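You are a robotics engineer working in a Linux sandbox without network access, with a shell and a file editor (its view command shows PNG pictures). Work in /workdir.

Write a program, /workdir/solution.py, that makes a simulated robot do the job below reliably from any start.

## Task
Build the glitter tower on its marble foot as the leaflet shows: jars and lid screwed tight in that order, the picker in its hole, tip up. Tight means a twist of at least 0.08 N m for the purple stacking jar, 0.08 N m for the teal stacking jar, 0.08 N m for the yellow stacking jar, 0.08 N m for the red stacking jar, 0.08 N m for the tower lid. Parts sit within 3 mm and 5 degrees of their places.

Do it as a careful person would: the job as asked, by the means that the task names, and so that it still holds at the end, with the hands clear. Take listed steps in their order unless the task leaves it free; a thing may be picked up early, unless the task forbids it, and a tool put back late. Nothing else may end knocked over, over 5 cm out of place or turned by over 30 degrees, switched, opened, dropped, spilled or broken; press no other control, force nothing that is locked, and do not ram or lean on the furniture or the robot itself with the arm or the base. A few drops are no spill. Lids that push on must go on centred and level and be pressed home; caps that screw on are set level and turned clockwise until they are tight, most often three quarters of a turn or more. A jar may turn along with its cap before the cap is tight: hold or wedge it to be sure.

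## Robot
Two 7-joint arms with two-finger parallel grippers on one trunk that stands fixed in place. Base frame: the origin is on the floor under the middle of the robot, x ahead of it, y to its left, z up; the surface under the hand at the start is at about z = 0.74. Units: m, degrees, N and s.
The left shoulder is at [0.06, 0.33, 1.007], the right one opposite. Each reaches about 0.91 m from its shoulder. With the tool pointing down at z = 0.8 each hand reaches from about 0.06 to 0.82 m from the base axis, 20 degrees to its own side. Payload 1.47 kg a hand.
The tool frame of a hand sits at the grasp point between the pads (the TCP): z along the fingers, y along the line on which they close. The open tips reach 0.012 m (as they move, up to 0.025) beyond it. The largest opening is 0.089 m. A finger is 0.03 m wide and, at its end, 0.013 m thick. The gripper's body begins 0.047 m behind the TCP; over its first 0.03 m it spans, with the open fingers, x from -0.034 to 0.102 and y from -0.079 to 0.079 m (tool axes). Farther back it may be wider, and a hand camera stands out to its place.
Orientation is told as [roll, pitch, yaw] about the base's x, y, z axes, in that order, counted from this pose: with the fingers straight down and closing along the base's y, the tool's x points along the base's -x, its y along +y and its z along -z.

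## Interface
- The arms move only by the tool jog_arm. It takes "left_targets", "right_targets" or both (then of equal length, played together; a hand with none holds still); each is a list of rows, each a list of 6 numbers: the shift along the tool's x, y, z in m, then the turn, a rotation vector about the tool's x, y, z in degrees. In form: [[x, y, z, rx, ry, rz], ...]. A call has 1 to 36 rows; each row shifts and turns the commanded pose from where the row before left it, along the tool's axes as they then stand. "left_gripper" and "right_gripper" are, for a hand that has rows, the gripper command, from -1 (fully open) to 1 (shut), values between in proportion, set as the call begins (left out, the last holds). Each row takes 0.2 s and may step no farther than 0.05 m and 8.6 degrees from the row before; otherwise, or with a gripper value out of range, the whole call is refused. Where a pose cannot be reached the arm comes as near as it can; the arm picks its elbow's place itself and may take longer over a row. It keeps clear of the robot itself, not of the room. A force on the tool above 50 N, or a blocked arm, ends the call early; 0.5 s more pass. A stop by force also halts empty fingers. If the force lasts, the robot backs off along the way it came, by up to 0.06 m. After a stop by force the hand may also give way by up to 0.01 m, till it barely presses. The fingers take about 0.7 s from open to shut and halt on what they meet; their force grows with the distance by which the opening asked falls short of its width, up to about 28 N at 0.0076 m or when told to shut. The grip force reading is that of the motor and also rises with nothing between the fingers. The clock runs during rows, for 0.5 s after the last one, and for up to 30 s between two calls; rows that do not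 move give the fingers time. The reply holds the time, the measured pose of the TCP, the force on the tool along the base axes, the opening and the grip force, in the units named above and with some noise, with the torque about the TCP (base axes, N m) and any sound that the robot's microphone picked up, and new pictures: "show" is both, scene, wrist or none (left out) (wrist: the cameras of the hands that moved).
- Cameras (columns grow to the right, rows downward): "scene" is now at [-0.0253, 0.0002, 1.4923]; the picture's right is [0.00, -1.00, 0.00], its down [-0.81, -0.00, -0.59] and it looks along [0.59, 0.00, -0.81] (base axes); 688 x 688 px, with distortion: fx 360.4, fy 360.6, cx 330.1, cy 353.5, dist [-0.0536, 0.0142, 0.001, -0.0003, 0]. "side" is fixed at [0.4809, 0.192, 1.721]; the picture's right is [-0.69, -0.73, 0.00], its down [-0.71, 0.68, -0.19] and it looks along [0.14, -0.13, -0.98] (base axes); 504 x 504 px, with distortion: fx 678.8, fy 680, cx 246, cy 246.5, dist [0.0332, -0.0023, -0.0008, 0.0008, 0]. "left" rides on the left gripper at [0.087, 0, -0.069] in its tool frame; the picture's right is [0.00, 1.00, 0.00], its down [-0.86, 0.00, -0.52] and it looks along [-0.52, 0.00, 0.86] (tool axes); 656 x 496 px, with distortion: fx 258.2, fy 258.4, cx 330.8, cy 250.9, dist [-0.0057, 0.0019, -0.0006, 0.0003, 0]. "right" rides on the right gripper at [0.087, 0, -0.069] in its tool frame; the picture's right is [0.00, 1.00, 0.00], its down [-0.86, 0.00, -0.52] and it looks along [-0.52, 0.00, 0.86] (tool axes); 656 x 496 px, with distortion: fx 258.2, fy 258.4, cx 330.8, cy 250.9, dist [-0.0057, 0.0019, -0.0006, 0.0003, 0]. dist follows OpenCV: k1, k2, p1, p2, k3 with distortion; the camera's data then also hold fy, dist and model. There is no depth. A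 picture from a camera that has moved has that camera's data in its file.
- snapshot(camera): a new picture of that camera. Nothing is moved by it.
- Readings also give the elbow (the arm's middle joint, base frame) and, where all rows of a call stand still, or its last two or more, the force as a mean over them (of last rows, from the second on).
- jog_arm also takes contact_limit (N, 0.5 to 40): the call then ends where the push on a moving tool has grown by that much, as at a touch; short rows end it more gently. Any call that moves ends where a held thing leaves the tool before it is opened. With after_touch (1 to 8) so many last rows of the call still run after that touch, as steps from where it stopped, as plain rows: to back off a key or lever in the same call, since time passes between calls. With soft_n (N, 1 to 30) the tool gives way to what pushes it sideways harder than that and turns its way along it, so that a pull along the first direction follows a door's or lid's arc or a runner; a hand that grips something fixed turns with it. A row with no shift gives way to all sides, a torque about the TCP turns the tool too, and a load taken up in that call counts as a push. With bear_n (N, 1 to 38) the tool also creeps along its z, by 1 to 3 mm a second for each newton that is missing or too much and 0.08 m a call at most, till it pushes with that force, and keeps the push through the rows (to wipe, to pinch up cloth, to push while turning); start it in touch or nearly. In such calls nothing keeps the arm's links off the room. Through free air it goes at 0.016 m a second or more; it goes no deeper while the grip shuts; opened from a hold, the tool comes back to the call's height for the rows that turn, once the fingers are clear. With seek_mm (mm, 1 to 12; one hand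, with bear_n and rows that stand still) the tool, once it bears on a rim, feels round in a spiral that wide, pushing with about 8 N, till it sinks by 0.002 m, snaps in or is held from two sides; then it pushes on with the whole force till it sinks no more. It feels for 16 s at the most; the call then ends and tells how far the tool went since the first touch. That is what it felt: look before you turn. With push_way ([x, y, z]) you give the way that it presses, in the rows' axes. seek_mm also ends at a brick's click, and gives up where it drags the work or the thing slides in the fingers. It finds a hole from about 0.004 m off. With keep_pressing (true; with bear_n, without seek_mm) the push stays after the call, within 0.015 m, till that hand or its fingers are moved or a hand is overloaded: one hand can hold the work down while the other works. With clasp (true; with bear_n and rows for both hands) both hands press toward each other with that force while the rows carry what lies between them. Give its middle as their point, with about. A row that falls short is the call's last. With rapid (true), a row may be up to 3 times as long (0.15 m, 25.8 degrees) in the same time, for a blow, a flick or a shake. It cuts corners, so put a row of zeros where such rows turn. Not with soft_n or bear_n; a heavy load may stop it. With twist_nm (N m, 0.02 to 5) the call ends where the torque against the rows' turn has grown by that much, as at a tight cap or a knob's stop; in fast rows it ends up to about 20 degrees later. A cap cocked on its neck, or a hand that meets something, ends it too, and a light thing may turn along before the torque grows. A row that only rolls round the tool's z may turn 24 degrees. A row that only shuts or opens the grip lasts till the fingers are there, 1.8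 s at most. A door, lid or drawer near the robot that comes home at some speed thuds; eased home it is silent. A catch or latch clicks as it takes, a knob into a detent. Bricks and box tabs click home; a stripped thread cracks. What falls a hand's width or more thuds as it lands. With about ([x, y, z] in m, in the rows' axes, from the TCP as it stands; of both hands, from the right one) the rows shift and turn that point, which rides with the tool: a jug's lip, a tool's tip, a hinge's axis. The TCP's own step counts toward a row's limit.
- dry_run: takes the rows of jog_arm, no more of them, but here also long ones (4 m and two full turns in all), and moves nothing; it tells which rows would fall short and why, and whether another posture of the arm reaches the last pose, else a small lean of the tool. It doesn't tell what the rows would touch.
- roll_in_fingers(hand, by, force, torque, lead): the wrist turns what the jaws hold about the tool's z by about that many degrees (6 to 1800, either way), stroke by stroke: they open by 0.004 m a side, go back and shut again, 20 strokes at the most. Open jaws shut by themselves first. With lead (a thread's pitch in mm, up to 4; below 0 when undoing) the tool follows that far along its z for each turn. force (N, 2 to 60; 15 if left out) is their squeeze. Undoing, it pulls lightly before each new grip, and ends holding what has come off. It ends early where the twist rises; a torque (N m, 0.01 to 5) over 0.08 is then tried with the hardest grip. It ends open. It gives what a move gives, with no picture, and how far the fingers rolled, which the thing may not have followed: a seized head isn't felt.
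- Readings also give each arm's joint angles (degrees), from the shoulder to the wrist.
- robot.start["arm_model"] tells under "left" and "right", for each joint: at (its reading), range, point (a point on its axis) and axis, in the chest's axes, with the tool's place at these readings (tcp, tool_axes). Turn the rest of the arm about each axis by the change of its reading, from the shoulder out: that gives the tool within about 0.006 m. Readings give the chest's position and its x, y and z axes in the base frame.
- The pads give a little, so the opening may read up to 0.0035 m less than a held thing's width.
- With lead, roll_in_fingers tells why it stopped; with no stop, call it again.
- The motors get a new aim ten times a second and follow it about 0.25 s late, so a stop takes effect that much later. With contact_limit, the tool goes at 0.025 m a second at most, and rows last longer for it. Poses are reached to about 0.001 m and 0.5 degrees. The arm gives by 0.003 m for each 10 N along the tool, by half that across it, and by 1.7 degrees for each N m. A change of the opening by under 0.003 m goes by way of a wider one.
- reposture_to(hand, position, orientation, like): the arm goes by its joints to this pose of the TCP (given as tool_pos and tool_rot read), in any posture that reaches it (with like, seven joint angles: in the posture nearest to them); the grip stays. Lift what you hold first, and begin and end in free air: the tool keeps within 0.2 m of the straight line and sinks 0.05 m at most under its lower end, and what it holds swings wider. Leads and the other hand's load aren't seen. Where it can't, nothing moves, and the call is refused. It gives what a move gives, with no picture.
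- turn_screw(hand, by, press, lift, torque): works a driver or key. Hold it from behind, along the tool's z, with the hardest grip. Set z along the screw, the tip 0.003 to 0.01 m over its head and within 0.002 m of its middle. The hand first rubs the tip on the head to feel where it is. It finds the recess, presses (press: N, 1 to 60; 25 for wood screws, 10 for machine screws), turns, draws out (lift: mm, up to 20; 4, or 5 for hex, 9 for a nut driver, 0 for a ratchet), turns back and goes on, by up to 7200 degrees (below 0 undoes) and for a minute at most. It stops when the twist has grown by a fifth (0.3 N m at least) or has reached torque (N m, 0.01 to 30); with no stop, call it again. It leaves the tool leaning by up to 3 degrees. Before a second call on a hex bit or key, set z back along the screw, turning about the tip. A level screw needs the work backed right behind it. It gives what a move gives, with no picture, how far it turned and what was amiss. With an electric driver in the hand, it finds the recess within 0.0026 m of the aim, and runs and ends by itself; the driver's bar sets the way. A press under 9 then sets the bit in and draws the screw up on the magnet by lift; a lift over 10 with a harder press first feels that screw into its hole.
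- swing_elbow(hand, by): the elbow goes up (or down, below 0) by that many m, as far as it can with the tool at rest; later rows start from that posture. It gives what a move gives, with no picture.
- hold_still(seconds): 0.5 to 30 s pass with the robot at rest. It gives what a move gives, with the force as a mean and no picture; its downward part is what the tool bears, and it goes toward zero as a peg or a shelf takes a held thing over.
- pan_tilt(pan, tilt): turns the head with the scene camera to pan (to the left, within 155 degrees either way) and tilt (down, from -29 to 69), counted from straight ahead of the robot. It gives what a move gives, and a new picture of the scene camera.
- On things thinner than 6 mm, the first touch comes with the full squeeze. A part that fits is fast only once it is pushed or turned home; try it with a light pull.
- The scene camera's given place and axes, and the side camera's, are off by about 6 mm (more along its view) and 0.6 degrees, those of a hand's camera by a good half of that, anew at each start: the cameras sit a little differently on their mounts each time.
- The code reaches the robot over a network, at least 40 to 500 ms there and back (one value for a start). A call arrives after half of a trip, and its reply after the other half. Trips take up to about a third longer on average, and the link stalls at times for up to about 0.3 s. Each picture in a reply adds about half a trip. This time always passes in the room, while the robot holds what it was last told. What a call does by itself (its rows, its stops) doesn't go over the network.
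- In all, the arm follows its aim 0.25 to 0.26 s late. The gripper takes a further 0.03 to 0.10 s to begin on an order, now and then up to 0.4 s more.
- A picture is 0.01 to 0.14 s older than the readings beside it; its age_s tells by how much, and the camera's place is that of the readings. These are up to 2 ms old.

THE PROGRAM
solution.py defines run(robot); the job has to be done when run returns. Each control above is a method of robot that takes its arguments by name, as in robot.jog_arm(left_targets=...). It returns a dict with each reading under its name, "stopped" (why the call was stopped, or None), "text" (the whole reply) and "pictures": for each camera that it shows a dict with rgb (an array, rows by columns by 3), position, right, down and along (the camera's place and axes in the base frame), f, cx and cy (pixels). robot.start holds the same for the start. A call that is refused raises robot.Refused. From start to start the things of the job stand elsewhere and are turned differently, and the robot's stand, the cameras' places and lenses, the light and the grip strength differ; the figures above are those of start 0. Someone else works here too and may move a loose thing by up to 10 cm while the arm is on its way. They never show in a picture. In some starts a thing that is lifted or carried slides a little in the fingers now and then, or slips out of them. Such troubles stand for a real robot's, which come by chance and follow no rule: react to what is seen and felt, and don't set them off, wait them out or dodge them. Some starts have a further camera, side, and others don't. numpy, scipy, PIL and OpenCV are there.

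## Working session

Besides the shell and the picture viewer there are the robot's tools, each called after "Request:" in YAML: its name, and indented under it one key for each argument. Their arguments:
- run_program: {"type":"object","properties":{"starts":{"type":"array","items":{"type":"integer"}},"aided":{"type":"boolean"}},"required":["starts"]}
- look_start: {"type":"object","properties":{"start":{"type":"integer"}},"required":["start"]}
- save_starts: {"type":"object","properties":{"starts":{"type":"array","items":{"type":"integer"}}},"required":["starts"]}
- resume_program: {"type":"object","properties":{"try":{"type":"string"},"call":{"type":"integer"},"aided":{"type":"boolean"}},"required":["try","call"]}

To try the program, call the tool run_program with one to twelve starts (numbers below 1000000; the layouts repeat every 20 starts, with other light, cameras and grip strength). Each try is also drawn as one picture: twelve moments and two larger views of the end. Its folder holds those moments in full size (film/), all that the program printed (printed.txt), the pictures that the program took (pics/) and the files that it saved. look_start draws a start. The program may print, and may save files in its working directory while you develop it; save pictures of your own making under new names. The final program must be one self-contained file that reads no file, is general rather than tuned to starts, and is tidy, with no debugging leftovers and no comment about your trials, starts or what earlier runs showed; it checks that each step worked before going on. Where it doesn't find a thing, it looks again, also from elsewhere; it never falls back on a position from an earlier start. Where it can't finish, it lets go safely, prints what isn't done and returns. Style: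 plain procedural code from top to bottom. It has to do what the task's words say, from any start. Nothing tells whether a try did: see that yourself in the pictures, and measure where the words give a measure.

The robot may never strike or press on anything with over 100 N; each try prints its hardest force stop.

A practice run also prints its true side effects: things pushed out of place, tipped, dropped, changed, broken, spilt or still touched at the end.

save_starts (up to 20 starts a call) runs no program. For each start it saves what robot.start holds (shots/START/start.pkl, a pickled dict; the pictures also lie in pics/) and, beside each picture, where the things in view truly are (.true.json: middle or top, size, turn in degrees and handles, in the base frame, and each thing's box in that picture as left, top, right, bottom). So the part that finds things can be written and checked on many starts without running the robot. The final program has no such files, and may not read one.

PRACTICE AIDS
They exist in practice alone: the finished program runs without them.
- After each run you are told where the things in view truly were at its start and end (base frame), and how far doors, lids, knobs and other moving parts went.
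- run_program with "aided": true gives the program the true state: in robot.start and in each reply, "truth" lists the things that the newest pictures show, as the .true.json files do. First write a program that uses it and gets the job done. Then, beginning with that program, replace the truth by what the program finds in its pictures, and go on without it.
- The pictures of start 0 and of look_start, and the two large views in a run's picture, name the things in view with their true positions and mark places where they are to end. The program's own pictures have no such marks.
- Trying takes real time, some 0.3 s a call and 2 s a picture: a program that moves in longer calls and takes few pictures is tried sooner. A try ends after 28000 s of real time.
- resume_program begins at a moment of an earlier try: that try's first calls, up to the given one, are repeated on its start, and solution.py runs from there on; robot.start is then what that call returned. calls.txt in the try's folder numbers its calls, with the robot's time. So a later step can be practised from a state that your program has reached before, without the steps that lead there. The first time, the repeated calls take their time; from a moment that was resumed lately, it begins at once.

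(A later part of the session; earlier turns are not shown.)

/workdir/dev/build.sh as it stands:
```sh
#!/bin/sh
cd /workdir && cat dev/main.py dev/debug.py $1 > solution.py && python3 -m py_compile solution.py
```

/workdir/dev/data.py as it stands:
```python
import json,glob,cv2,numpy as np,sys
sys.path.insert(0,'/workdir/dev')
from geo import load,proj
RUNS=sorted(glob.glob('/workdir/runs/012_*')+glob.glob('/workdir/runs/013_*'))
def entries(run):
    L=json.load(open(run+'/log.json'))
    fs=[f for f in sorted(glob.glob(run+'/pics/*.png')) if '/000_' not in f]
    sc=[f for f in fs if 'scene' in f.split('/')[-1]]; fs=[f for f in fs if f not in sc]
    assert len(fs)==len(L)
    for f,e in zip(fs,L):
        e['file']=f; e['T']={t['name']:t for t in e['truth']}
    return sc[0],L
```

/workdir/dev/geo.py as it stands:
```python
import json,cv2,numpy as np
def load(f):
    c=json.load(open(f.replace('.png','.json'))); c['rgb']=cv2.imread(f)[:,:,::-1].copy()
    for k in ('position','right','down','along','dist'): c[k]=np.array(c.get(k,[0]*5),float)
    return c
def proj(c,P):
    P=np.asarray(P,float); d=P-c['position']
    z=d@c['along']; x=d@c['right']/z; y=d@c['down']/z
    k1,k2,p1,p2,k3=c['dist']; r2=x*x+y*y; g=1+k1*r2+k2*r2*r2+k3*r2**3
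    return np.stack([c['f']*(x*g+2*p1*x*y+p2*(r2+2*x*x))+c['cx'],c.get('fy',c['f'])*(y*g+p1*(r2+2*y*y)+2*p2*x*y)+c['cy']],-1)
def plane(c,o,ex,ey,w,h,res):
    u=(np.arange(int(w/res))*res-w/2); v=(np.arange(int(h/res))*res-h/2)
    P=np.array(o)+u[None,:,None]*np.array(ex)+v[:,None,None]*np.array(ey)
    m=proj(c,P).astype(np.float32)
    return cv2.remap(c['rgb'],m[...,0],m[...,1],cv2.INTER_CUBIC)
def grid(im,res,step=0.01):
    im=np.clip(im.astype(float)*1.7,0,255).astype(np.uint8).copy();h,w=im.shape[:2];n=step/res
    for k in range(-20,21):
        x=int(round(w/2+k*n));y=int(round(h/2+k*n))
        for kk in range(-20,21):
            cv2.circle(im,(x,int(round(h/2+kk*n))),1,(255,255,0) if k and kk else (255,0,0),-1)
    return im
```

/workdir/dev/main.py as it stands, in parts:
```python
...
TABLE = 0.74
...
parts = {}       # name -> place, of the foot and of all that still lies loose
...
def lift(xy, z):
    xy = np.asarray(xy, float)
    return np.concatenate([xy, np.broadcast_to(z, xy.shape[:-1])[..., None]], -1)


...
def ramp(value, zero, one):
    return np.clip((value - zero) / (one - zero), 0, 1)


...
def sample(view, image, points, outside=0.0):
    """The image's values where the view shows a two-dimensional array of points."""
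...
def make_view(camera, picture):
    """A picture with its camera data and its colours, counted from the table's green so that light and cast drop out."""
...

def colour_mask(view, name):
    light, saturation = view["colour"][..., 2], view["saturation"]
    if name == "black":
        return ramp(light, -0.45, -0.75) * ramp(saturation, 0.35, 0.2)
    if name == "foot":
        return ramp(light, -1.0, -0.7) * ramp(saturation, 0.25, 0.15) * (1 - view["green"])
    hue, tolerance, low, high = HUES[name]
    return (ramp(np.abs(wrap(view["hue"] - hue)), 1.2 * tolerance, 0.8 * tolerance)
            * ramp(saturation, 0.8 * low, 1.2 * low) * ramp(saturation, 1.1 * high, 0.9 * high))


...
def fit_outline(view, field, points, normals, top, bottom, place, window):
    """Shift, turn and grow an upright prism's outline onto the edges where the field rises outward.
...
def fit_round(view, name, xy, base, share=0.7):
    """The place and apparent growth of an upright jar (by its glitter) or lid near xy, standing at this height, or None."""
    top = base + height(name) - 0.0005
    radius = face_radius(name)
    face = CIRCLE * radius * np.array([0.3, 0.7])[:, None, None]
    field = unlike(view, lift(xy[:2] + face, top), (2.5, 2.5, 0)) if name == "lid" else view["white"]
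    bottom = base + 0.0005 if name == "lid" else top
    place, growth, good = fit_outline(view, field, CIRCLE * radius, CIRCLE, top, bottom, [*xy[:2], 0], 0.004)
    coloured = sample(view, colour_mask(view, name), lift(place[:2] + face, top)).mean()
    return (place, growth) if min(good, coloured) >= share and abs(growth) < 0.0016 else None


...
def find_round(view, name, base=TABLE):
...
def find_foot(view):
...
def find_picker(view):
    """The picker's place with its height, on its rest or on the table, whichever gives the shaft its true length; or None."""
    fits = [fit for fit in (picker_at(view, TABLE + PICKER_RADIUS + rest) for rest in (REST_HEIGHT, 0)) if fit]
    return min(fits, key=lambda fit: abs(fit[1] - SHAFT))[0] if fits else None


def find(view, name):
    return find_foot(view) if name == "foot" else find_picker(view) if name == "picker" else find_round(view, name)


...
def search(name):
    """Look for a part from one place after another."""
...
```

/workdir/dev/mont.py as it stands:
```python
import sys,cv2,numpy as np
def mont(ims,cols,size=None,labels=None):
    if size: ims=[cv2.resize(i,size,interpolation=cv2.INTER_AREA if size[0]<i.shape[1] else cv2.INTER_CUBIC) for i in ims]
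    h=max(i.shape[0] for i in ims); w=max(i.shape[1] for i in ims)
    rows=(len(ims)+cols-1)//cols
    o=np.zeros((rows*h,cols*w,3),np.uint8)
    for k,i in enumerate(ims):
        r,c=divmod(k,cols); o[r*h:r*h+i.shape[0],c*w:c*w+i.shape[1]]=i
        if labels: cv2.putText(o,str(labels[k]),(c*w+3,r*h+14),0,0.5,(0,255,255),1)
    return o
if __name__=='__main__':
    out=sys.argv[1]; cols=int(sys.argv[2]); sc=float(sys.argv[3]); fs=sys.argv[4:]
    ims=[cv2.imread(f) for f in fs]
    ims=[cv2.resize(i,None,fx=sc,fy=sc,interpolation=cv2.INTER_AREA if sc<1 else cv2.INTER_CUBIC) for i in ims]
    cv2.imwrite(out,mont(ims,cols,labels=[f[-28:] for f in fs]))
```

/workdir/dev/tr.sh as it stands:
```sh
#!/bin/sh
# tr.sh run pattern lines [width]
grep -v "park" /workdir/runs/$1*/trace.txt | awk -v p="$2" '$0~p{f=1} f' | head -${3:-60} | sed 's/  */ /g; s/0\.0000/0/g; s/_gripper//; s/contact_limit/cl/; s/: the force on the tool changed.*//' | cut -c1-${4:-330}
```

```bash
cd /workdir && cat > dev/runs.py <<'E'
import glob,re,pickle,sys,json,cv2,numpy as np
sys.path.insert(0,'/workdir/dev')
from geo import load
import main as m
from mont import mont
def rdir(p): return sorted(glob.glob('/workdir/runs/'+p+'*'),key=len)[0]+'/'
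def pics(p):
    R=rdir(p); fs=[f for f in sorted(glob.glob(R+'pics/*.png'),key=lambda f:int(f.split('/')[-1].split('_')[0])) if '/000_' not in f]
    calls=[int(re.search(r'#(\d+)',l).group(1)) for l in open(R+'trace.txt') if re.search(r'#\d+ +(snap|pan_) ',l)]
    return dict(zip(calls,fs))
def restore(p,call=10**9):
    R=rdir(p); fs=sorted(glob.glob(R+'state_*.pkl'),key=lambda f:int(f.split('_')[-1][:-4]))
    f=([f for f in fs if int(f.split('_')[-1][:-4])<=call] or fs[:1])[-1]
    for n,v in pickle.load(open(f,'rb')).items():
        s=getattr(m,n); s.clear(); (s.extend if isinstance(v,list) else s.update)(v)
def view(p,call):
    f=pics(p)[call]; v=m.make_view(f.split('_')[-1][:-4],load(f)); v['file']=f; return v
def px(v,P):
    H,W=v['white'].shape; U,V=np.meshgrid(np.arange(W,dtype=np.float32),np.arange(H,dtype=np.float32))
    P=np.atleast_2d(P); return np.stack([m.sample(v,U,P[None])[0],m.sample(v,V,P[None])[0]],-1)
def crop(v,P,r=70,k=4,marks=(),gain=1.3):
    rgb=cv2.copyMakeBorder(cv2.imread(v['file']),r,r,r,r,0).astype(np.float32); c=px(v,P)[0].astype(int)
    im=cv2.resize(np.clip(rgb[c[1]:c[1]+2*r,c[0]:c[0]+2*r]*gain,0,255).astype(np.uint8),None,fx=k,fy=k,interpolation=cv2.INTER_CUBIC)
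    for pts,col in marks:
        for q in px(v,pts): cv2.circle(im,tuple(((q-c+r+.5)*k).astype(int).tolist()),1,col,-1)
    return im
E
cat > dev/t15.py <<'E'
from runs import *
ims=[];lab=[]
for p,c,xy,base in [('019_start3',49,[.731,.2146],.74),('019_start3',60,[.731,.2146],.74),('019_start1',71,[.653,.2838],.8122),('019_start2',None,None,None)]:
    if c is None: continue
    restore(p); v=view(p,c); xy=np.array(xy)
    top=base+.0315
    face = m.CIRCLE * .014 * np.array([0.3, 0.7])[:, None, None]
    pl,g,good=m.fit_outline(v,v['white'],m.CIRCLE*.014,m.CIRCLE,top,top,[*xy,0],.004)
    P=m.lift(pl[:2]+face,top)
    print(p,c,pl,g,good,m.sample(v,m.colour_mask(v,'black'),P).mean(),np.percentile(m.sample(v,v['colour'],P)[...,2],[10,50,90]),np.percentile(m.sample(v,v['saturation'],P),[10,50,90]))
    ims.append(crop(v,m.lift(xy,top),marks=[(m.lift(pl[:2]+m.CIRCLE*(.014+g),top),(0,255,0))])); lab.append(p+' %d'%c)
cv2.imwrite('/workdir/v/a.png',mont(ims,3,(460,460),lab))
E
cd dev && python3 t15.py; sh tr.sh 019_start6 "> set_on black" 12 200
```

```text
019_start3 49 [7.30748879e-01 2.14460603e-01 2.22597399e-16] 0.0003044246834618608 1.0 0.6577576 [-0.68854284 -0.64241558 -0.60683629] [0.02495166 0.03520459 0.05687352]
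019_start3 60 [ 7.30536266e-01  2.14588217e-01 -3.59779487e-16] 0.0004205405327739117 1.0 0.0042721513 [-0.42060451 -0.2331439  -0.10393129] [0.04350162 0.05791114 0.07163352]
019_start1 71 [6.53108615e-01 2.84023364e-01 8.00699095e-17] 0.00026460280389282824 0.9166666666666666 0.06791819 [-0.55434501 -0.28117163  0.00914003] [0.03239716 0.04689227 0.05989957]
 186.8 #91 > set_on black [0.0005 0 0.0353]
 186.8 #92 jog_ l n3 [0.4897,-0.1932,0.8498] r[0.1,0.0,123.9] F[-0.8,0.6,-1.1] T[0.0,0.03,0.01] w0.0398 g28.0 q[42,50,15,64,-12,68,0] 
 189.0 #93 jog_ l n10 [0.6382,0.0551,0.8495] r[0.2,0.2,154.4] F[-0.6,0.3,0.7] T[-0.02,0.0,-0.02] w0.0398 g26.9 q[20,40,7,80,-5,60,2] 
 191.9 #94 snap {'camera': 'left'}
 191.9 #94 TRUE black stacking jar [0.64, 0.054, 0.83] 0 168.0
 191.9 #94 = fit_round {..} black [0.6387 0.0547 0.8142] 0.8142 0.5500 -> None
 191.9 #94 = fit_round {..} black [0.6387 0.0547 0.8112] 0.8112 0.5500 -> None
 191.9 #94 = fit_round {..} black [0.6387 0.0547 0.8082] 0.8082 0.5500 -> None
 191.9 #94 = fit_round {..} black [0.6387 0.0547 0.8052] 0.8052 0.5500 -> None
 191.9 #94 = fit_round {..} black [0.6387 0.0547 0.8022] 0.8022 0.5500 -> None
 191.9 #94 = offset_in_hand {..} black [0.0005 0 0.0353] -> None
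 191.9 #94 < set_on None
```

View /workdir/v/a.png

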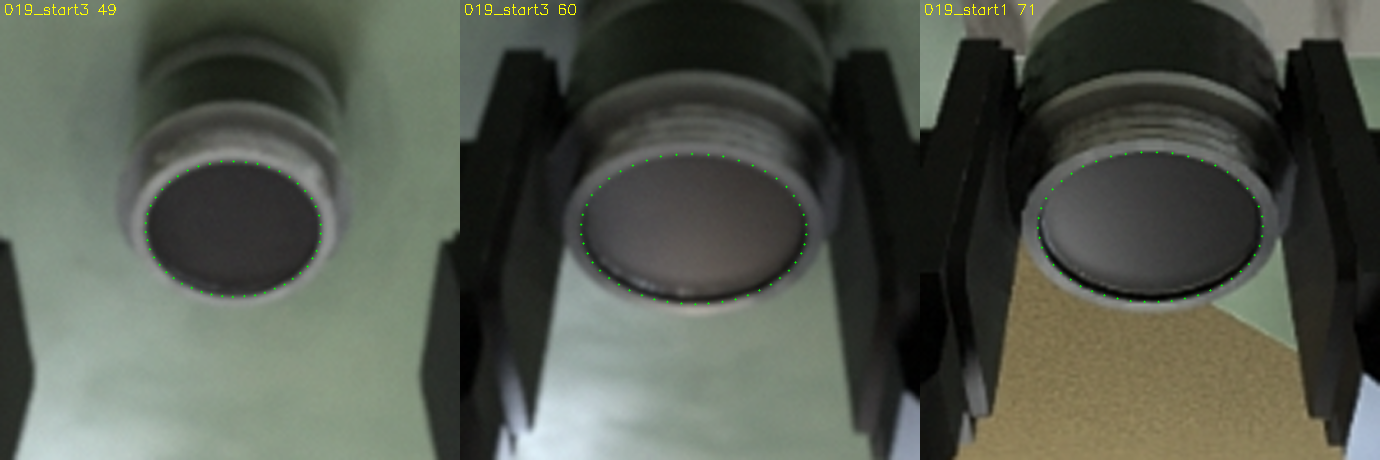

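```bash
cd /workdir && grep -n "twist_nm\|> screw_down\|bear_n': 1}" runs/019_start2/trace.txt | sed 's/  */ /g; s/jog_ l //; s/ q\[[^]]*\]//; s/: the torque grew.*/ TQ/; s/twist_nm.: 0.11//' | cut -c1-260
```

```text
161: 120.2 #65 n4 [0.603,-0.0082,0.7881] r[0.0,0.0,148.1] F[-0.5,0.0,0.0] T[0.02,-0.02,0.04] w0.0394 g28.1 {'bear_n': 1}
206: 147.3 #83 > screw_down purple 0.0287
207: 147.3 #84 n21 [0.6045,-0.0083,0.8098] r[-0.1,-0.2,8.4] F[-0.9,2.3,4.8] T[0.06,0.07,0.0] w0.0399 g27.8 {'bear_n': 6, '}
208: 152.3 #85 n4 [0.6038,-0.0085,0.8102] r[-0.1,-0.2,8.3] F[0.8,0.5,2.3] T[0.03,-0.01,0.01] w0.0399 g28.0 {'bear_n': 1}
213: 161.5 #90 n21 [0.6031,-0.0089,0.8063] r[-0.1,-0.1,13.2] F[-0.8,-0.3,0.9] T[0.03,-0.02,-0.01] w0.0399 g28.3 {'bear_n': 20, '} !! stopped in row 21 (left hand) TQ
214: 166.6 #91 n13 [0.6033,-0.0088,0.8062] r[0.1,-0.4,12.7] F[-1.0,0.9,2.0] T[0.07,-0.02,-0.02] w0.0399 g28.2 {'bear_n': 20, '} !! stopped in row 4 (left hand) TQ
216: 168.1 #92 n4 [0.6032,-0.009,0.8062] r[0.1,-0.4,12.7] F[-1.2,1.3,1.0] T[0.01,0.04,0.0] w0.0399 g27.8 {'bear_n': 1}
266: 197.3 #112 > screw_down teal 0.0291
267: 197.3 #113 n21 [0.6036,-0.0093,0.8368] r[0.2,-0.2,8.3] F[-2.9,2.5,5.9] T[0.08,0.12,0.02] w0.0397 g27.5 {'bear_n': 6, '}
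268: 202.3 #114 n4 [0.6034,-0.0092,0.8369] r[0.1,-0.2,8.3] F[-0.5,0.4,0.7] T[0.01,0.01,0.04] w0.0397 g27.7 {'bear_n': 1}
273: 211.4 #119 n21 [0.6047,-0.0092,0.8352] r[0.3,0.0,13.8] F[-0.7,2.0,3.3] T[0.07,0.06,-0.01] w0.0395 g28.1 {'bear_n': 20, '} !! stopped in row 21 (left hand) TQ
274: 216.5 #120 n13 [0.605,-0.0091,0.8352] r[0.3,0.1,12.4] F[-0.8,0.7,0.4] T[0.04,0.03,-0.01] w0.0395 g27.3 {'bear_n': 20, '} !! stopped in row 4 (left hand) TQ
276: 218.1 #121 n4 [0.6049,-0.0091,0.8352] r[0.3,0.0,12.4] F[-0.4,0.1,0.9] T[0.03,-0.03,0.02] w0.0395 g27.9 {'bear_n': 1}
324: 246.7 #140 > screw_down yellow 0.0290
325: 246.7 #141 n21 [0.6042,-0.0096,0.863] r[0.3,0.1,8.1] F[-3.5,1.2,5.1] T[0.16,0.2,0.02] w0.0391 g28.0 {'bear_n': 6, '}
326: 251.8 #142 n4 [0.6048,-0.0084,0.8632] r[-0.1,0.3,8.1] F[-1.9,0.7,0.7] T[0.03,0.16,-0.01] w0.0391 g27.4 {'bear_n': 1}
331: 261.1 #147 n21 [0.6041,-0.0094,0.8612] r[0.2,0.2,14.1] F[-0.1,0.3,0.6] T[0.03,0.0,0.05] w0.0393 g27.3 {'bear_n': 20, '} !! stopped in row 21 (left hand) TQ
332: 266.2 #148 n13 [0.6048,-0.0099,0.8613] r[0.4,0.3,13.0] F[-1.0,-0.2,1.5] T[0.02,0.01,0.0] w0.0393 g28.0 {'bear_n': 20, '} !! stopped in row 4 (left hand) TQ
334: 267.7 #149 n4 [0.6048,-0.0099,0.8613] r[0.4,0.3,13.0] F[-1.2,-0.1,1.7] T[0.02,0.04,0.02] w0.0393 g27.9 {'bear_n': 1}
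382: 297.1 #168 > screw_down red 0.0293
383: 297.1 #169 n21 [0.6039,-0.0095,0.8894] r[-0.1,-0.1,8.0] F[-2.1,-0.3,5.9] T[0.0,0.14,0.03] w0.0399 g27.6 {'bear_n': 6, '}
384: 302.1 #170 n4 [0.6042,-0.0084,0.8895] r[-0.4,0.2,7.9] F[-1.6,-1.3,0.8] T[-0.2,0.15,-0.02] w0.0399 g27.7 {'bear_n': 1}
389: 311.3 #175 n21 [0.6054,-0.0103,0.8864] r[-0.2,-0.1,12.5] F[-1.4,-0.2,2.0] T[0.01,0.11,0.02] w0.04 g27.7 {'bear_n': 20, '} !! stopped in row 21 (left hand) TQ
390: 316.4 #176 n13 [0.6079,-0.0106,0.8865] r[-0.1,-0.8,10.1] F[-1.5,1.5,2.2] T[0.0,0.06,0.0] w0.04 g27.6 {'bear_n': 20, '} !! stopped in row 5 (left hand) TQ
392: 318.1 #177 n4 [0.6079,-0.0107,0.8865] r[-0.1,-0.9,10.1] F[-0.8,0.4,1.0] T[0.0,0.05,-0.02] w0.04 g27.7 {'bear_n': 1}
444: 349.0 #197 > screw_down lid 0.0267
445: 349.0 #198 n21 [0.6051,-0.0088,0.9129] r[0.1,-0.2,8.4] F[-1.2,1.3,5.5] T[0.05,0.05,0.02] w0.04 g28.1 {'bear_n': 6, '}
446: 354.0 #199 n4 [0.605,-0.0085,0.913] r[0.1,-0.1,8.4] F[-0.5,0.0,0.2] T[-0.02,-0.03,0.03] w0.04 g28.3 {'bear_n': 1}
451: 363.5 #204 n21 [0.6056,-0.0099,0.9077] r[-0.6,-0.4,23.0] F[0.3,0.0,1.0] T[-0.03,0.12,-0.01] w0.0401 g28.4 {'bear_n': 20, '} !! stopped in row 21 (left hand) TQ
452: 368.5 #205 n13 [0.6077,-0.0106,0.9079] r[-0.3,-1.2,19.3] F[0.5,0.2,1.8] T[0.05,0.01,-0.01] w0.0401 g27.4 {'bear_n': 20, '} !! stopped in row 5 (left hand) TQ
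454: 370.3 #206 n4 [0.6076,-0.0108,0.9079] r[-0.3,-1.3,19.3] F[0.0,0.7,1.4] T[0.02,-0.02,-0.03] w0.0401 g28.0 {'bear_n': 1}
512: 431.0 #236 n4 [0.5423,-0.0179,0.8284] r[-0.2,-0.1,8.7] F[0.1,0.6,2.7] T[0.06,0.06,0.0] w0.0089 g27.8 {'bear_n': 1}
```

```bash
cd /workdir && python3 - <<'E'
s=open('dev/main.py').read()
s=s.replace('''        return ramp(light, -0.45, -0.75) * ramp(saturation, 0.35, 0.2)
''','''        return ramp(saturation, 0.35, 0.2) * np.maximum(ramp(light, -0.45, -0.75), shiny * ramp(saturation, 0.16, 0.1))
''')
s=s.replace('def colour_mask(view, name):\n','def colour_mask(view, name, shiny=False):\n    """How well each pixel has a part\'s colour. Where it may shine, black is allowed to look grey."""\n')
s=s.replace('coloured = sample(view, colour_mask(view, name), lift(place[:2] + face, top)).mean()','coloured = sample(view, colour_mask(view, name, True), lift(place[:2] + face, top)).mean()')
s=s.replace('''    return find_foot(view) if name == "foot" else find_picker(view) if name == "picker" else find_round(view, name)
''','''    if name in ("foot", "picker"):
        return find_foot(view) if name == "foot" else find_picker(view)
    unmoved = fit_round(view, name, parts[name], TABLE) if name in parts else None
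    return unmoved[0] if unmoved else find_round(view, name)
''')
open('dev/main.py','w').write(s)
E
cd dev && python3 t15.py >/dev/null && cat t8.py | head -50; cd .. && sh dev/build.sh
```

```text
from data import *
import main as m,time
t0=time.time(); n=0
for run in RUNS:
    m.table_rgb.clear(); m.mounts.clear(); m.parts.clear(); m.maps.clear()
    sc,L=entries(run); T0={}
    for e in L[:6]: T0.update(e['T'])
    o=''
    for f,T,tag,h in [(sc,T0,'scene','scene')]+[(e['file'],e['T'],e['tag'],e['hand']) for e in L[:8]+L[-2:]]:
        v=m.make_view(h,load(f)); n+=1
        p=m.find(v,'foot'); x=T.get('marble foot')
        o+=' F'+('-' if p is None else '?' if x is None else '%.0f/%.0f'%(1000*m.gap(p,x['centre']),m.wrap(np.degrees(p[2])-x['yaw'])))
        p=m.find(v,'picker'); x=T.get('gem picker')
        o+=' P'+('-' if p is None else '?' if x is None else '%.0f/%.0f'%(1000*m.gap(p[:2]+.0575*m.unit(p[2]),x['centre']),m.wrap(np.degrees(p[2])-x['yaw']-90)))+' |'
    print(run[-7:],o)
print((time.time()-t0)/n)
```

Request:
run_program:
  starts: [1,3,4,5,6,7,8,9,10,11]
  aided: true

```text
start 1: the program ran to its end; ended at 274 s after 170 calls; force stops 0; side effects: none; picture: runs/020_start1/film.png
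truly, at the start (base frame, m): marble foot middle [0.651, 0.267, 0.751], turned -94.0 degrees; black stacking jar middle [0.628, 0.108, 0.756], turned -130.0 degrees; gem picker middle [0.574, -0.018, 0.758], turned -135.0 degrees; purple stacking jar middle [0.804, 0.311, 0.756], turned 145.0 degrees; teal stacking jar middle [0.66, 0.029, 0.756], turned -38.0 degrees; yellow stacking jar middle [0.832, 0.212, 0.756], turned 3.0 degrees; red stacking jar middle [0.442, 0.024, 0.756], turned 85.0 degrees; tower lid middle [0.514, 0.181, 0.747], turned -93.0 degrees; picker rest middle [0.567, -0.011, 0.749], turned -135.0 degrees; glitter tower leaflet middle [0.814, -0.101, 0.873], turned -118.0 degrees
truly, at the end (base frame, m): marble foot middle [0.651, 0.267, 0.751], turned -94.0 degrees; black stacking jar middle [0.652, 0.288, 0.769], turned -107.0 degrees; gem picker middle [0.574, -0.018, 0.758], turned -135.0 degrees; purple stacking jar middle [0.652, 0.288, 0.795], turned 96.0 degrees; teal stacking jar middle [0.652, 0.288, 0.821], turned -26.0 degrees; yellow stacking jar middle [0.726, 0.22, 0.756], turned -100.0 degrees; red stacking jar middle [0.442, 0.024, 0.756], turned 85.0 degrees; tower lid middle [0.514, 0.181, 0.747], turned -93.0 degrees
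Not done: the yellow part was not found
cpu 436 37 built 3

start 3: the program ran to its end; ended at 281 s after 168 calls; force stops 0; side effects: none; picture: runs/020_start3/film.png
truly, at the start (base frame, m): marble foot middle [0.56, 0.03, 0.751], turned 128.0 degrees; black stacking jar middle [0.757, 0.074, 0.756], turned -124.0 degrees; gem picker middle [0.489, -0.119, 0.758], turned -126.0 degrees; purple stacking jar middle [0.743, 0.334, 0.756], turned -78.0 degrees; teal stacking jar middle [0.465, 0.156, 0.756], turned -28.0 degrees; yellow stacking jar middle [0.648, -0.04, 0.756], turned 118.0 degrees; red stacking jar middle [0.39, -0.075, 0.756], turned -58.0 degrees; tower lid middle [0.7, 0.124, 0.747], turned 104.0 degrees; picker rest middle [0.481, -0.113, 0.749], turned -126.0 degrees
truly, at the end (base frame, m): marble foot middle [0.56, 0.03, 0.751], turned 128.0 degrees; black stacking jar middle [0.573, 0.014, 0.769], turned -83.0 degrees; gem picker middle [0.489, -0.119, 0.758], turned -126.0 degrees; purple stacking jar middle [0.577, 0.107, 0.762], turned 176.0 degrees; teal stacking jar middle [0.465, 0.156, 0.756], turned -28.0 degrees; yellow stacking jar middle [0.648, -0.04, 0.756], turned 118.0 degrees; red stacking jar middle [0.39, -0.075, 0.756], turned -58.0 degrees; tower lid middle [0.7, 0.124, 0.747], turned 104.0 degrees
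Not done: the purple part was not found
cpu 426 41 built 1

start 4: the program ran to its end; ended at 179 s after 96 calls; force stops 0; side effects: none; picture: runs/020_start4/film.png
truly, at the start (base frame, m): marble foot middle [0.734, 0.197, 0.751], turned -152.0 degrees; black stacking jar middle [0.789, 0.077, 0.756], turned -141.0 degrees; gem picker middle [0.58, -0.048, 0.758], turned -135.0 degrees; purple stacking jar middle [0.572, 0.215, 0.756], turned 116.0 degrees; teal stacking jar middle [0.597, -0.173, 0.756], turned 71.0 degrees; yellow stacking jar middle [0.67, 0.058, 0.756], turned 129.0 degrees; red stacking jar middle [0.724, -0.099, 0.756], turned 73.0 degrees; tower lid middle [0.832, 0.264, 0.747], turned -105.0 degrees; picker rest middle [0.573, -0.041, 0.749], turned -135.0 degrees
truly, at the end (base frame, m): marble foot middle [0.694, 0.202, 0.751], turned -143.0 degrees; black stacking jar middle [0.595, 0.11, 0.756], turned -145.0 degrees; gem picker middle [0.58, -0.048, 0.758], turned -135.0 degrees; purple stacking jar middle [0.572, 0.215, 0.756], turned 116.0 degrees; teal stacking jar middle [0.45, -0.02, 0.756], turned 73.0 degrees; yellow stacking jar middle [0.67, 0.058, 0.756], turned 129.0 degrees; red stacking jar middle [0.52, 0.055, 0.756], turned 75.0 degrees; tower lid middle [0.735, 0.31, 0.747], turned -112.0 degrees; tiger nail tip middle [0.946, 0.411, 0.771], turned -135.0 degrees; leopard nail tip middle [0.971, 0.436, 0.771], turned -135.0 degrees; snake nail tip middle [0.995, 0.461, 0.771], turned -135.0 degrees; tip holder middle [0.996, 0.461, 0.75], turned -135.0 degrees; picker rest middle [0.573, -0.041, 0.749], turned -135.0 degrees; glitter tower leaflet middle [1.023, -0.044, 0.873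], turned -141.0 degrees
truly, parts that move: light switch rocker turns from -7 (shut) to 7 (open) degrees: 7 at the start, 7 to 7 on the way, 7 at the end
Not done: the foot is out of reach
cpu 274 32 built 0

start 5: the program ran to its end; ended at 917 s after 524 calls; force stops 1, the hardest at 50 N; side effects: none; picture: runs/020_start5/film.png
truly, at the start (base frame, m): marble foot middle [0.715, 0.272, 0.751], turned -1.0 degrees; black stacking jar middle [0.689, 0.123, 0.756], turned 50.0 degrees; gem picker middle [0.475, -0.053, 0.758], turned -155.0 degrees; purple stacking jar middle [0.537, 0.011, 0.756], turned 151.0 degrees; teal stacking jar middle [0.589, 0.067, 0.756], turned -179.0 degrees; yellow stacking jar middle [0.805, 0.032, 0.756], turned 129.0 degrees; red stacking jar middle [0.598, -0.075, 0.756], turned -45.0 degrees; tower lid middle [0.853, 0.244, 0.747], turned -152.0 degrees; picker rest middle [0.471, -0.045, 0.749], turned -155.0 degrees
truly, at the end (base frame, m): marble foot middle [0.715, 0.271, 0.751], turned -1.0 degrees; black stacking jar middle [0.675, 0.136, 0.756], turned -81.0 degrees; gem picker middle [0.475, -0.053, 0.758], turned -155.0 degrees; purple stacking jar middle [0.675, 0.136, 0.782], turned -68.0 degrees; teal stacking jar middle [0.675, 0.136, 0.813], turned -169.0 degrees; yellow stacking jar middle [0.664, 0.02, 0.756], turned 133.0 degrees; red stacking jar middle [0.598, -0.075, 0.756], turned -45.0 degrees; tower lid middle [0.733, 0.406, 0.747], turned -140.0 degrees
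Not done: the teal part could not be set on
cpu 1196 126 built 2

start 6: the program ran to its end; ended at 596 s after 304 calls; force stops 0; side effects: none; picture: runs/020_start6/film.png
truly, at the start (base frame, m): marble foot middle [0.632, 0.073, 0.751], turned 110.0 degrees; black stacking jar middle [0.671, -0.054, 0.756], turned -149.0 degrees; gem picker middle [0.548, -0.123, 0.758], turned -116.0 degrees; purple stacking jar middle [0.512, 0.012, 0.756], turned 101.0 degrees; teal stacking jar middle [0.442, 0.05, 0.756], turned 154.0 degrees; yellow stacking jar middle [0.818, 0.195, 0.756], turned -79.0 degrees; red stacking jar middle [0.727, 0.17, 0.756], turned -124.0 degrees; tower lid middle [0.795, 0.119, 0.747], turned -57.0 degrees; picker rest middle [0.539, -0.119, 0.749], turned -116.0 degrees; glitter tower leaflet middle [0.813, -0.138, 0.873], turned -135.0 degrees
truly, at the end (base frame, m): marble foot middle [0.631, 0.074, 0.751], turned 109.0 degrees; black stacking jar middle [0.637, 0.056, 0.769], turned -176.0 degrees; gem picker middle [0.617, 0.113, 0.802], turned 108.0 degrees; purple stacking jar middle [0.637, 0.056, 0.795], turned 64.0 degrees; teal stacking jar middle [0.637, 0.056, 0.821], turned 113.0 degrees; yellow stacking jar middle [0.637, 0.056, 0.848], turned 33.0 degrees; red stacking jar middle [0.637, 0.056, 0.874], turned 178.0 degrees; tower lid middle [0.637, 0.056, 0.893], turned 81.0 degrees
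cpu 821 41 built 6

start 7: the program ran to its end; ended at 403 s after 258 calls; force stops 0; side effects: none; picture: runs/020_start7/film.png
truly, at the start (base frame, m): marble foot middle [0.657, 0.129, 0.751], turned 0.0 degrees; black stacking jar middle [0.644, -0.046, 0.756], turned -151.0 degrees; gem picker middle [0.463, -0.074, 0.758], turned -126.0 degrees; purple stacking jar middle [0.67, 0.28, 0.756], turned 119.0 degrees; teal stacking jar middle [0.477, 0.12, 0.756], turned 24.0 degrees; yellow stacking jar middle [0.535, 0.214, 0.756], turned -52.0 degrees; red stacking jar middle [0.695, 0.015, 0.756], turned -129.0 degrees; tower lid middle [0.765, 0.25, 0.747], turned -7.0 degrees; picker rest middle [0.456, -0.069, 0.749], turned -126.0 degrees
truly, at the end (base frame, m): marble foot middle [0.657, 0.129, 0.751], turned 0.0 degrees; black stacking jar middle [0.637, 0.129, 0.769], turned -177.0 degrees; gem picker middle [0.699, 0.129, 0.802], turned 1.0 degrees; purple stacking jar middle [0.637, 0.129, 0.795], turned 64.0 degrees; teal stacking jar middle [0.637, 0.129, 0.821], turned -10.0 degrees; yellow stacking jar middle [0.637, 0.129, 0.848], turned 2.0 degrees; red stacking jar middle [0.637, 0.129, 0.874], turned 174.0 degrees; tower lid middle [0.637, 0.129, 0.892], turned 49.0 degrees
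cpu 663 35 built 6

start 8: the program ran to its end; ended at 503 s after 247 calls; force stops 0; side effects: none; picture: runs/020_start8/film.png
truly, at the start (base frame, m): marble foot middle [0.523, 0.085, 0.751], turned 128.0 degrees; black stacking jar middle [0.657, 0.19, 0.756], turned 51.0 degrees; gem picker middle [0.504, -0.094, 0.758], turned -152.0 degrees; purple stacking jar middle [0.675, 0.106, 0.756], turned -46.0 degrees; teal stacking jar middle [0.419, -0.132, 0.756], turned -177.0 degrees; yellow stacking jar middle [0.706, 0.28, 0.756], turned -146.0 degrees; red stacking jar middle [0.758, 0.172, 0.756], turned -114.0 degrees; tower lid middle [0.649, 0.015, 0.747], turned -124.0 degrees; picker rest middle [0.5, -0.086, 0.749], turned -152.0 degrees; glitter tower leaflet middle [0.777, -0.188, 0.873], turned -121.0 degrees
truly, at the end (base frame, m): marble foot middle [0.523, 0.085, 0.751], turned 128.0 degrees; black stacking jar middle [0.535, 0.07, 0.769], turned 56.0 degrees; gem picker middle [0.497, 0.118, 0.802], turned 119.0 degrees; purple stacking jar middle [0.535, 0.07, 0.795], turned -87.0 degrees; teal stacking jar middle [0.535, 0.07, 0.821], turned -117.0 degrees; yellow stacking jar middle [0.535, 0.07, 0.848], turned 123.0 degrees; red stacking jar middle [0.535, 0.07, 0.874], turned -145.0 degrees; tower lid middle [0.535, 0.07, 0.892], turned -93.0 degrees
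cpu 744 36 built 6

start 9: the program ran to its end; ended at 481 s after 291 calls; force stops 0; side effects: none; picture: runs/020_start9/film.png
truly, at the start (base frame, m): marble foot middle [0.59, 0.069, 0.751], turned -20.0 degrees; black stacking jar middle [0.709, -0.04, 0.756], turned -50.0 degrees; gem picker middle [0.538, -0.083, 0.758], turned -96.0 degrees; purple stacking jar middle [0.411, 0.009, 0.756], turned 176.0 degrees; teal stacking jar middle [0.664, 0.165, 0.756], turned -61.0 degrees; yellow stacking jar middle [0.695, -0.144, 0.756], turned -25.0 degrees; red stacking jar middle [0.736, 0.116, 0.756], turned -26.0 degrees; tower lid middle [0.782, 0.006, 0.747], turned 22.0 degrees; picker rest middle [0.528, -0.082, 0.749], turned -96.0 degrees
truly, at the end (base frame, m): marble foot middle [0.591, 0.069, 0.751], turned -20.0 degrees; black stacking jar middle [0.571, 0.076, 0.769], turned -45.0 degrees; gem picker middle [0.631, 0.055, 0.802], turned -19.0 degrees; purple stacking jar middle [0.571, 0.076, 0.795], turned 143.0 degrees; teal stacking jar middle [0.571, 0.076, 0.821], turned -120.0 degrees; yellow stacking jar middle [0.571, 0.076, 0.848], turned -54.0 degrees; red stacking jar middle [0.571, 0.076, 0.874], turned -88.0 degrees; tower lid middle [0.571, 0.076, 0.891], turned -17.0 degrees
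cpu 739 38 built 6

start 10: the program ran to its end; ended at 433 s after 255 calls; force stops 0; side effects: none; picture: runs/020_start10/film.png
truly, at the start (base frame, m): marble foot middle [0.683, 0.142, 0.751], turned -57.0 degrees; black stacking jar middle [0.505, 0.151, 0.756], turned 120.0 degrees; gem picker middle [0.581, 0.028, 0.758], turned -168.0 degrees; purple stacking jar middle [0.819, 0.264, 0.756], turned -176.0 degrees; teal stacking jar middle [0.761, 0.21, 0.756], turned 67.0 degrees; yellow stacking jar middle [0.704, 0.397, 0.756], turned -49.0 degrees; red stacking jar middle [0.62, 0.29, 0.756], turned 111.0 degrees; tower lid middle [0.716, 0.273, 0.747], turned -138.0 degrees; picker rest middle [0.579, 0.037, 0.749], turned -168.0 degrees
truly, at the end (base frame, m): marble foot middle [0.684, 0.142, 0.751], turned -57.0 degrees; black stacking jar middle [0.673, 0.159, 0.769], turned 99.0 degrees; gem picker middle [0.707, 0.107, 0.802], turned -56.0 degrees; purple stacking jar middle [0.673, 0.159, 0.795], turned 124.0 degrees; teal stacking jar middle [0.673, 0.159, 0.821], turned 8.0 degrees; yellow stacking jar middle [0.673, 0.159, 0.848], turned -130.0 degrees; red stacking jar middle [0.673, 0.159, 0.874], turned 57.0 degrees; tower lid middle [0.673, 0.159, 0.891], turned 159.0 degrees
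cpu 640 33 built 6

start 11: the program ran to its end; ended at 432 s after 263 calls; force stops 0; side effects: none; picture: runs/020_start11/film.png
truly, at the start (base frame, m): marble foot middle [0.667, 0.06, 0.751], turned -5.0 degrees; black stacking jar middle [0.541, 0.131, 0.756], turned -50.0 degrees; gem picker middle [0.563, -0.094, 0.758], turned -138.0 degrees; purple stacking jar middle [0.565, 0.237, 0.756], turned -140.0 degrees; teal stacking jar middle [0.432, 0.014, 0.756], turned 136.0 degrees; yellow stacking jar middle [0.616, -0.044, 0.756], turned -31.0 degrees; red stacking jar middle [0.485, 0.179, 0.756], turned -8.0 degrees; tower lid middle [0.68, 0.252, 0.747], turned 87.0 degrees; picker rest middle [0.557, -0.087, 0.749], turned -138.0 degrees; glitter tower leaflet middle [0.819, -0.113, 0.873], turned -134.0 degrees
truly, at the end (base frame, m): marble foot middle [0.674, 0.134, 0.751], turned -2.0 degrees; black stacking jar middle [0.565, 0.037, 0.756], turned 171.0 degrees; gem picker middle [0.563, -0.094, 0.758], turned -138.0 degrees; purple stacking jar middle [0.565, 0.037, 0.787], turned -159.0 degrees; teal stacking jar middle [0.432, 0.014, 0.756], turned 136.0 degrees; yellow stacking jar middle [0.616, -0.044, 0.756], turned -31.0 degrees; red stacking jar middle [0.485, 0.179, 0.756], turned -8.0 degrees; tower lid middle [0.68, 0.252, 0.747], turned 87.0 degrees; tiger nail tip middle [0.875, 0.412, 0.771], turned -135.0 degrees; leopard nail tip middle [0.9, 0.436, 0.771], turned -135.0 degrees; picker rest middle [0.557, -0.087, 0.749], turned -138.0 degrees; snake nail tip middle [0.925, 0.461, 0.771], turned -135.0 degrees; glitter tower leaflet middle [0.819, -0.113, 0.873], turned -134.0 degrees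; tip holder middle [0.925, 0.461, 0.75], turned -135.0 degrees
Not done: the purple part could not be set on
cpu 584 66 built 1
```

```bash
cd /workdir && sed -i 's/s\/: the force on the tool changed.\*\/\//s\/: the force on the tool changed.*\/\/; s\/ q\\[[^]]*\\]\/\/; s\/jog_ \/\/; s\/ T\\[[^]]*\\]\/\//' dev/tr.sh && cat dev/tr.sh && sh dev/tr.sh 020_start3 "> add_level purple" 50 190
```

```text
#!/bin/sh
# tr.sh run pattern lines [width]
grep -v "park" /workdir/runs/$1*/trace.txt | awk -v p="$2" '$0~p{f=1} f' | head -${3:-60} | sed 's/  */ /g; s/0\.0000/0/g; s/_gripper//; s/contact_limit/cl/; s/: the force on the tool changed.*//; s/ q\[[^]]*\]//; s/jog_ //; s/ T\[[^]]*\]//' | cut -c1-${4:-330}
 213.4 #128 > add_level purple
 213.4 #128 = grasp_pose left purple (0) 1 -> ([0.7426 0.3323 0.7690 0 0 175],0.0334)
 213.4 #128 > take left purple [0.7426 0.3323 0.7690 0 0 175]
 213.4 #129 l n13 [0.7431,0.3324,0.8512] r[-0.2,-0.1,174.8] F[-0.1,-0.2,0.0] w0.0577 g0.0 {'left': -0.3}
 217.5 #130 l n2 [0.7436,0.3323,0.8126] r[-0.2,-0.2,175.3] F[0.4,-0.4,0.2] w0.0577 g0.1 
 218.6 #131 snap {'camera': 'left'}
 218.6 #131 TRUE hand stand [0.996, 0.602, 0.761] 0 -135.0
 218.6 #131 TRUE finger holder [1.144, 0.525, 0.75] 0 -135.0
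 218.6 #131 = observe purple[0.7430 0.3337 -0]
 218.6 #132 l n1 [0.7441,0.3334,0.8029] r[-0.2,-0.1,175.3] F[1.1,-0.4,-0.2] w0.0577 g0.1 
 221.0 #133 snap {'camera': 'left'}
 221.0 #133 = fit_round {..} purple [0.7430 0.3337 0.7690 0 0 175] 0.7400 -> ([0.7427 0.3335 0],0.0003)
 221.0 #134 l n9 [0.7421,0.334,0.7678] r[-0.2,-0.1,175.3] F[-0.2,0.2,0.6] w0.0577 g0.0 {'cl': 6}
 224.1 #135 l n3 [0.742,0.3344,0.7679] r[0.3,0.0,175.3] F[0.3,-0.1,1.0] w0.0397 g20.1 {'left': 1.0}
 225.8 #136 snap {'camera': 'left'}
 225.8 #136 = fit_round {..} purple [0.7430 0.3337 0.7690 0 0 175] 0.7400 0.5500 -> ([0.7429 0.3339 -0],0.0002)
 225.8 #136 < take [0.0009 0 0.0279]
 225.8 #136 > set_on purple [0.0009 0 0.0279]
 225.8 #137 l n3 [0.7399,0.3342,0.8497] r[0.3,-0.1,175.3] F[-0.9,-0.8,-0.4] w0.0397 g21.3 
 227.6 #138 l n7 [0.7425,0.334,0.8496] r[0.2,-0.2,-50.0] F[0.1,0.2,-0.9] w0.0397 g20.2 
 229.8 #139 l n13 [0.5866,0.0418,0.862] r[0.1,-0.1,-79.3] F[-0.5,-1.0,0.1] w0.0002 g17.3 !! stopped in row 12 (left hand): the held thing left the tool; the commanded pose is now the measure
 232.9 #139 < set_on None
 232.9 #139 > put_down left purple [0.0009 0 0.0279]
 232.9 #140 l n3 [0.5893,0.0452,0.862] r[0.2,0.0,-79.0] F[0.0,-0.1,0.2] w0.0578 g0.1 {'left': -0.3}
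 234.6 #140 < put_down None
 234.6 #140 > search purple
 234.6 #141 l n13 [0.5891,0.0452,0.8622] r[-0.2,-0.2,31.3] F[0.7,-0.7,0.7] w0.0578 g0.0 
 238.0 #142 l n6 [0.5507,0.1059,1.001] r[-0.4,-0.3,35.0] F[0.3,-0.1,1.0] w0.0888 g0.1 {'left': -1.0}
 239.9 #143 l n1 [0.5508,0.0992,1.0] r[-0.1,0.1,35.0] F[0.5,0.4,0.0] w0.0888 g0.1 
 240.9 #144 snap {'camera': 'left'}
 240.9 #144 TRUE purple stacking jar [0.577, 0.107, 0.762] 132 176.0
 240.9 #144 = observe lid[0.6995 0.1227 0] teal[0.4658 0.1551 -0] yellow[0.6485 -0.0403 -0]
 240.9 #145 l n6 [0.5495,0.0982,0.9992] r[0.1,-0.5,155.0] F[0.1,-0.2,-1.0] w0.0888 g0.1 
 244.1 #146 l n4 [0.6,-0.0016,0.9977] r[0.1,-0.5,148.5] F[0.7,-0.6,-0.1] w0.0888 g0.0 {'left': -1.0}
 245.6 #147 snap {'camera': 'left'}
 245.6 #147 = observe lid[0.7004 0.1227 0] picker[0.4312 -0.0852 -0.6302 0.7445] red[0.3905 -0.0751 0] teal[0.4655 0.1555 0] yellow[0.6484 -0.0401 0]
 245.6 #148 l n6 [0.5989,-0.0017,0.9982] r[-0.2,0.1,-91.4] F[-0.3,0.0,0.4] w0.0888 g0.1 
 248.8 #149 l n9 [0.6189,0.2482,1.0009] r[0.0,0.0,-68.1] F[-1.5,0.3,-0.1] w0.0888 g0.1 {'left': -1.0}
 251.3 #150 snap {'camera': 'left'}
 251.3 #150 = observe lid[0.6992 0.1243 -0] red[0.3883 -0.0767 -0] teal[0.4646 0.1551 0] yellow[0.6470 -0.0426 -0]
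 251.3 #151 l n11 [0.6194,0.249,1.0008] r[-0.1,-0.2,81.6] F[-0.2,-0.2,-0.4] w0.0888 g0.0 
 255.5 #152 l n3 [0.6809,0.1999,1.0001] r[0.0,-0.1,78.2] F[0.1,0.0,0.2] w0.0888 g0.1 {'left': -1.0}
 256.9 #153 snap {'camera': 'left'}
 256.9 #153 = observe lid[0.7004 0.1236 0] teal[0.4660 0.1557 -0]
 256.9 #154 l n5 [0.6795,0.2001,0.9992] r[0.0,-0.2,168.2] F[0.1,-0.3,-0.5] w0.0888 g0.2 
 259.9 #155 l n7 [0.4985,0.3027,1.0014] r[-0.1,0.0,176.3] F[0.8,0.0,-0.5] w0.0888 g0.0 {'left': -1.0}
 262.0 #156 l n1 [0.5003,0.3001,0.999] r[-0.1,-0.2,175.7] F[-0.2,0.1,0.5] w0.0888 g0.1 
 262.9 #157 snap {'camera': 'left'}
 262.9 #157 = observe red[0.3895 -0.0742 0] teal[0.4651 0.1558 0]
 262.9 #158 l n1 [0.5005,0.2991,1.0003] r[-0.1,-0.1,175.7] F[0.1,-0.4,-0.2] w0.0888 g0.0 
```

```bash
cd /workdir && sh dev/tr.sh 020_start1 "> add_level yellow" 24 190; grep -n "TRUE yellow" runs/020_start1/trace.txt
```

```text
/workdir/runs/020_start1/trace.txt: 216.1 #133 > add_level yellow
/workdir/runs/020_start1/trace.txt: 216.1 #133 = grasp_pose left yellow (0) 3 -> ([0.7102 0.1393 0.7690 0 0 159],0.0234)
/workdir/runs/020_start1/trace.txt: 216.1 #133 > take left yellow [0.7102 0.1393 0.7690 0 0 159]
/workdir/runs/020_start1/trace.txt: 216.1 #134 l n7 [0.6527,0.2871,0.9077] r[-0.3,0.3,171.2] F[0.1,0.0,0.2] w0.0577 g0.1 
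/workdir/runs/020_start1/trace.txt: 218.6 #135 l n6 [0.7114,0.1393,0.8935] r[-0.2,0.1,158.8] F[-0.5,0.6,-0.3] w0.0577 g0.0 {'left': -0.3}
/workdir/runs/020_start1/trace.txt: 220.4 #136 l n3 [0.7101,0.1393,0.8123] r[-0.2,0.0,158.9] F[-0.3,-1.3,0.4] w0.0577 g0.1 
/workdir/runs/020_start1/trace.txt: 221.6 #137 snap {'camera': 'left'}
/workdir/runs/020_start1/trace.txt: 221.6 #137 = observe yellow[0.7107 0.1395 -0]
/workdir/runs/020_start1/trace.txt: 221.6 #138 l n1 [0.7117,0.1395,0.804] r[-0.2,0.1,158.9] F[0.0,0.4,0.2] w0.0577 g0.1 
/workdir/runs/020_start1/trace.txt: 223.5 #139 snap {'camera': 'left'}
/workdir/runs/020_start1/trace.txt: 223.5 #139 = fit_round {..} yellow [0.7107 0.1395 0.7690 0 0 159] 0.7400 -> ([0.7106 0.1395 0],0.0003)
/workdir/runs/020_start1/trace.txt: 223.5 #140 l n9 [0.7115,0.1392,0.7692] r[-0.2,0.1,158.9] F[0.4,-0.6,0.1] w0.0577 g0.0 {'cl': 6}
/workdir/runs/020_start1/trace.txt: 226.1 #141 l n3 [0.7117,0.1392,0.7696] r[-0.2,0.1,158.9] F[0.2,0.0,1.0] w0.0395 g27.1 {'left': 1.0}
/workdir/runs/020_start1/trace.txt: 227.9 #142 snap {'camera': 'left'}
/workdir/runs/020_start1/trace.txt: 227.9 #142 = fit_round {..} yellow [0.7107 0.1395 0.7690 0 0 159] 0.7400 0.5500 -> ([0.7111 0.1395 -0],0.0002)
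/workdir/runs/020_start1/trace.txt: 227.9 #142 < take [-0.0007 0 0.0296]
/workdir/runs/020_start1/trace.txt: 227.9 #142 > set_on yellow [-0.0007 0 0.0296]
/workdir/runs/020_start1/trace.txt: 227.9 #143 l n5 [0.7115,0.1395,0.8931] r[-0.2,0.1,158.9] F[0.5,-0.2,-0.5] w0.0395 g27.9 
/workdir/runs/020_start1/trace.txt: 229.8 #144 l n7 [0.7114,0.1395,0.8928] r[0.0,-0.2,-66.2] F[-0.6,0.0,0.0] w0.0 g22.5 !! heard: thud stopped in row 7 (left hand): the held thing left the t
/workdir/runs/020_start1/trace.txt: 232.4 #145 l n6 [0.651,0.2881,0.9176] r[0.2,0.0,-53.8] F[-0.1,-0.5,0.6] w0.0 g21.9 
/workdir/runs/020_start1/trace.txt: 234.3 #145 < set_on None
/workdir/runs/020_start1/trace.txt: 234.3 #145 > put_down left yellow [-0.0007 0 0.0296]
/workdir/runs/020_start1/trace.txt: 234.3 #146 l n3 [0.6512,0.2881,0.9176] r[0.2,0.1,-53.8] F[0.7,0.6,0.3] w0.0578 g0.1 {'left': -0.3}
/workdir/runs/020_start1/trace.txt: 235.9 #146 < put_down None
21:  16.0 #7      TRUE yellow stacking jar [0.832, 0.212, 0.756] 0 3.0
131:  91.6 #53        TRUE yellow stacking jar [0.832, 0.213, 0.756] 0 3.0
159: 105.4 #62        TRUE yellow stacking jar [0.711, 0.139, 0.756] 0 -5.0
351: 241.3 #149        TRUE yellow stacking jar [0.726, 0.22, 0.756] 180 -100.0
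```

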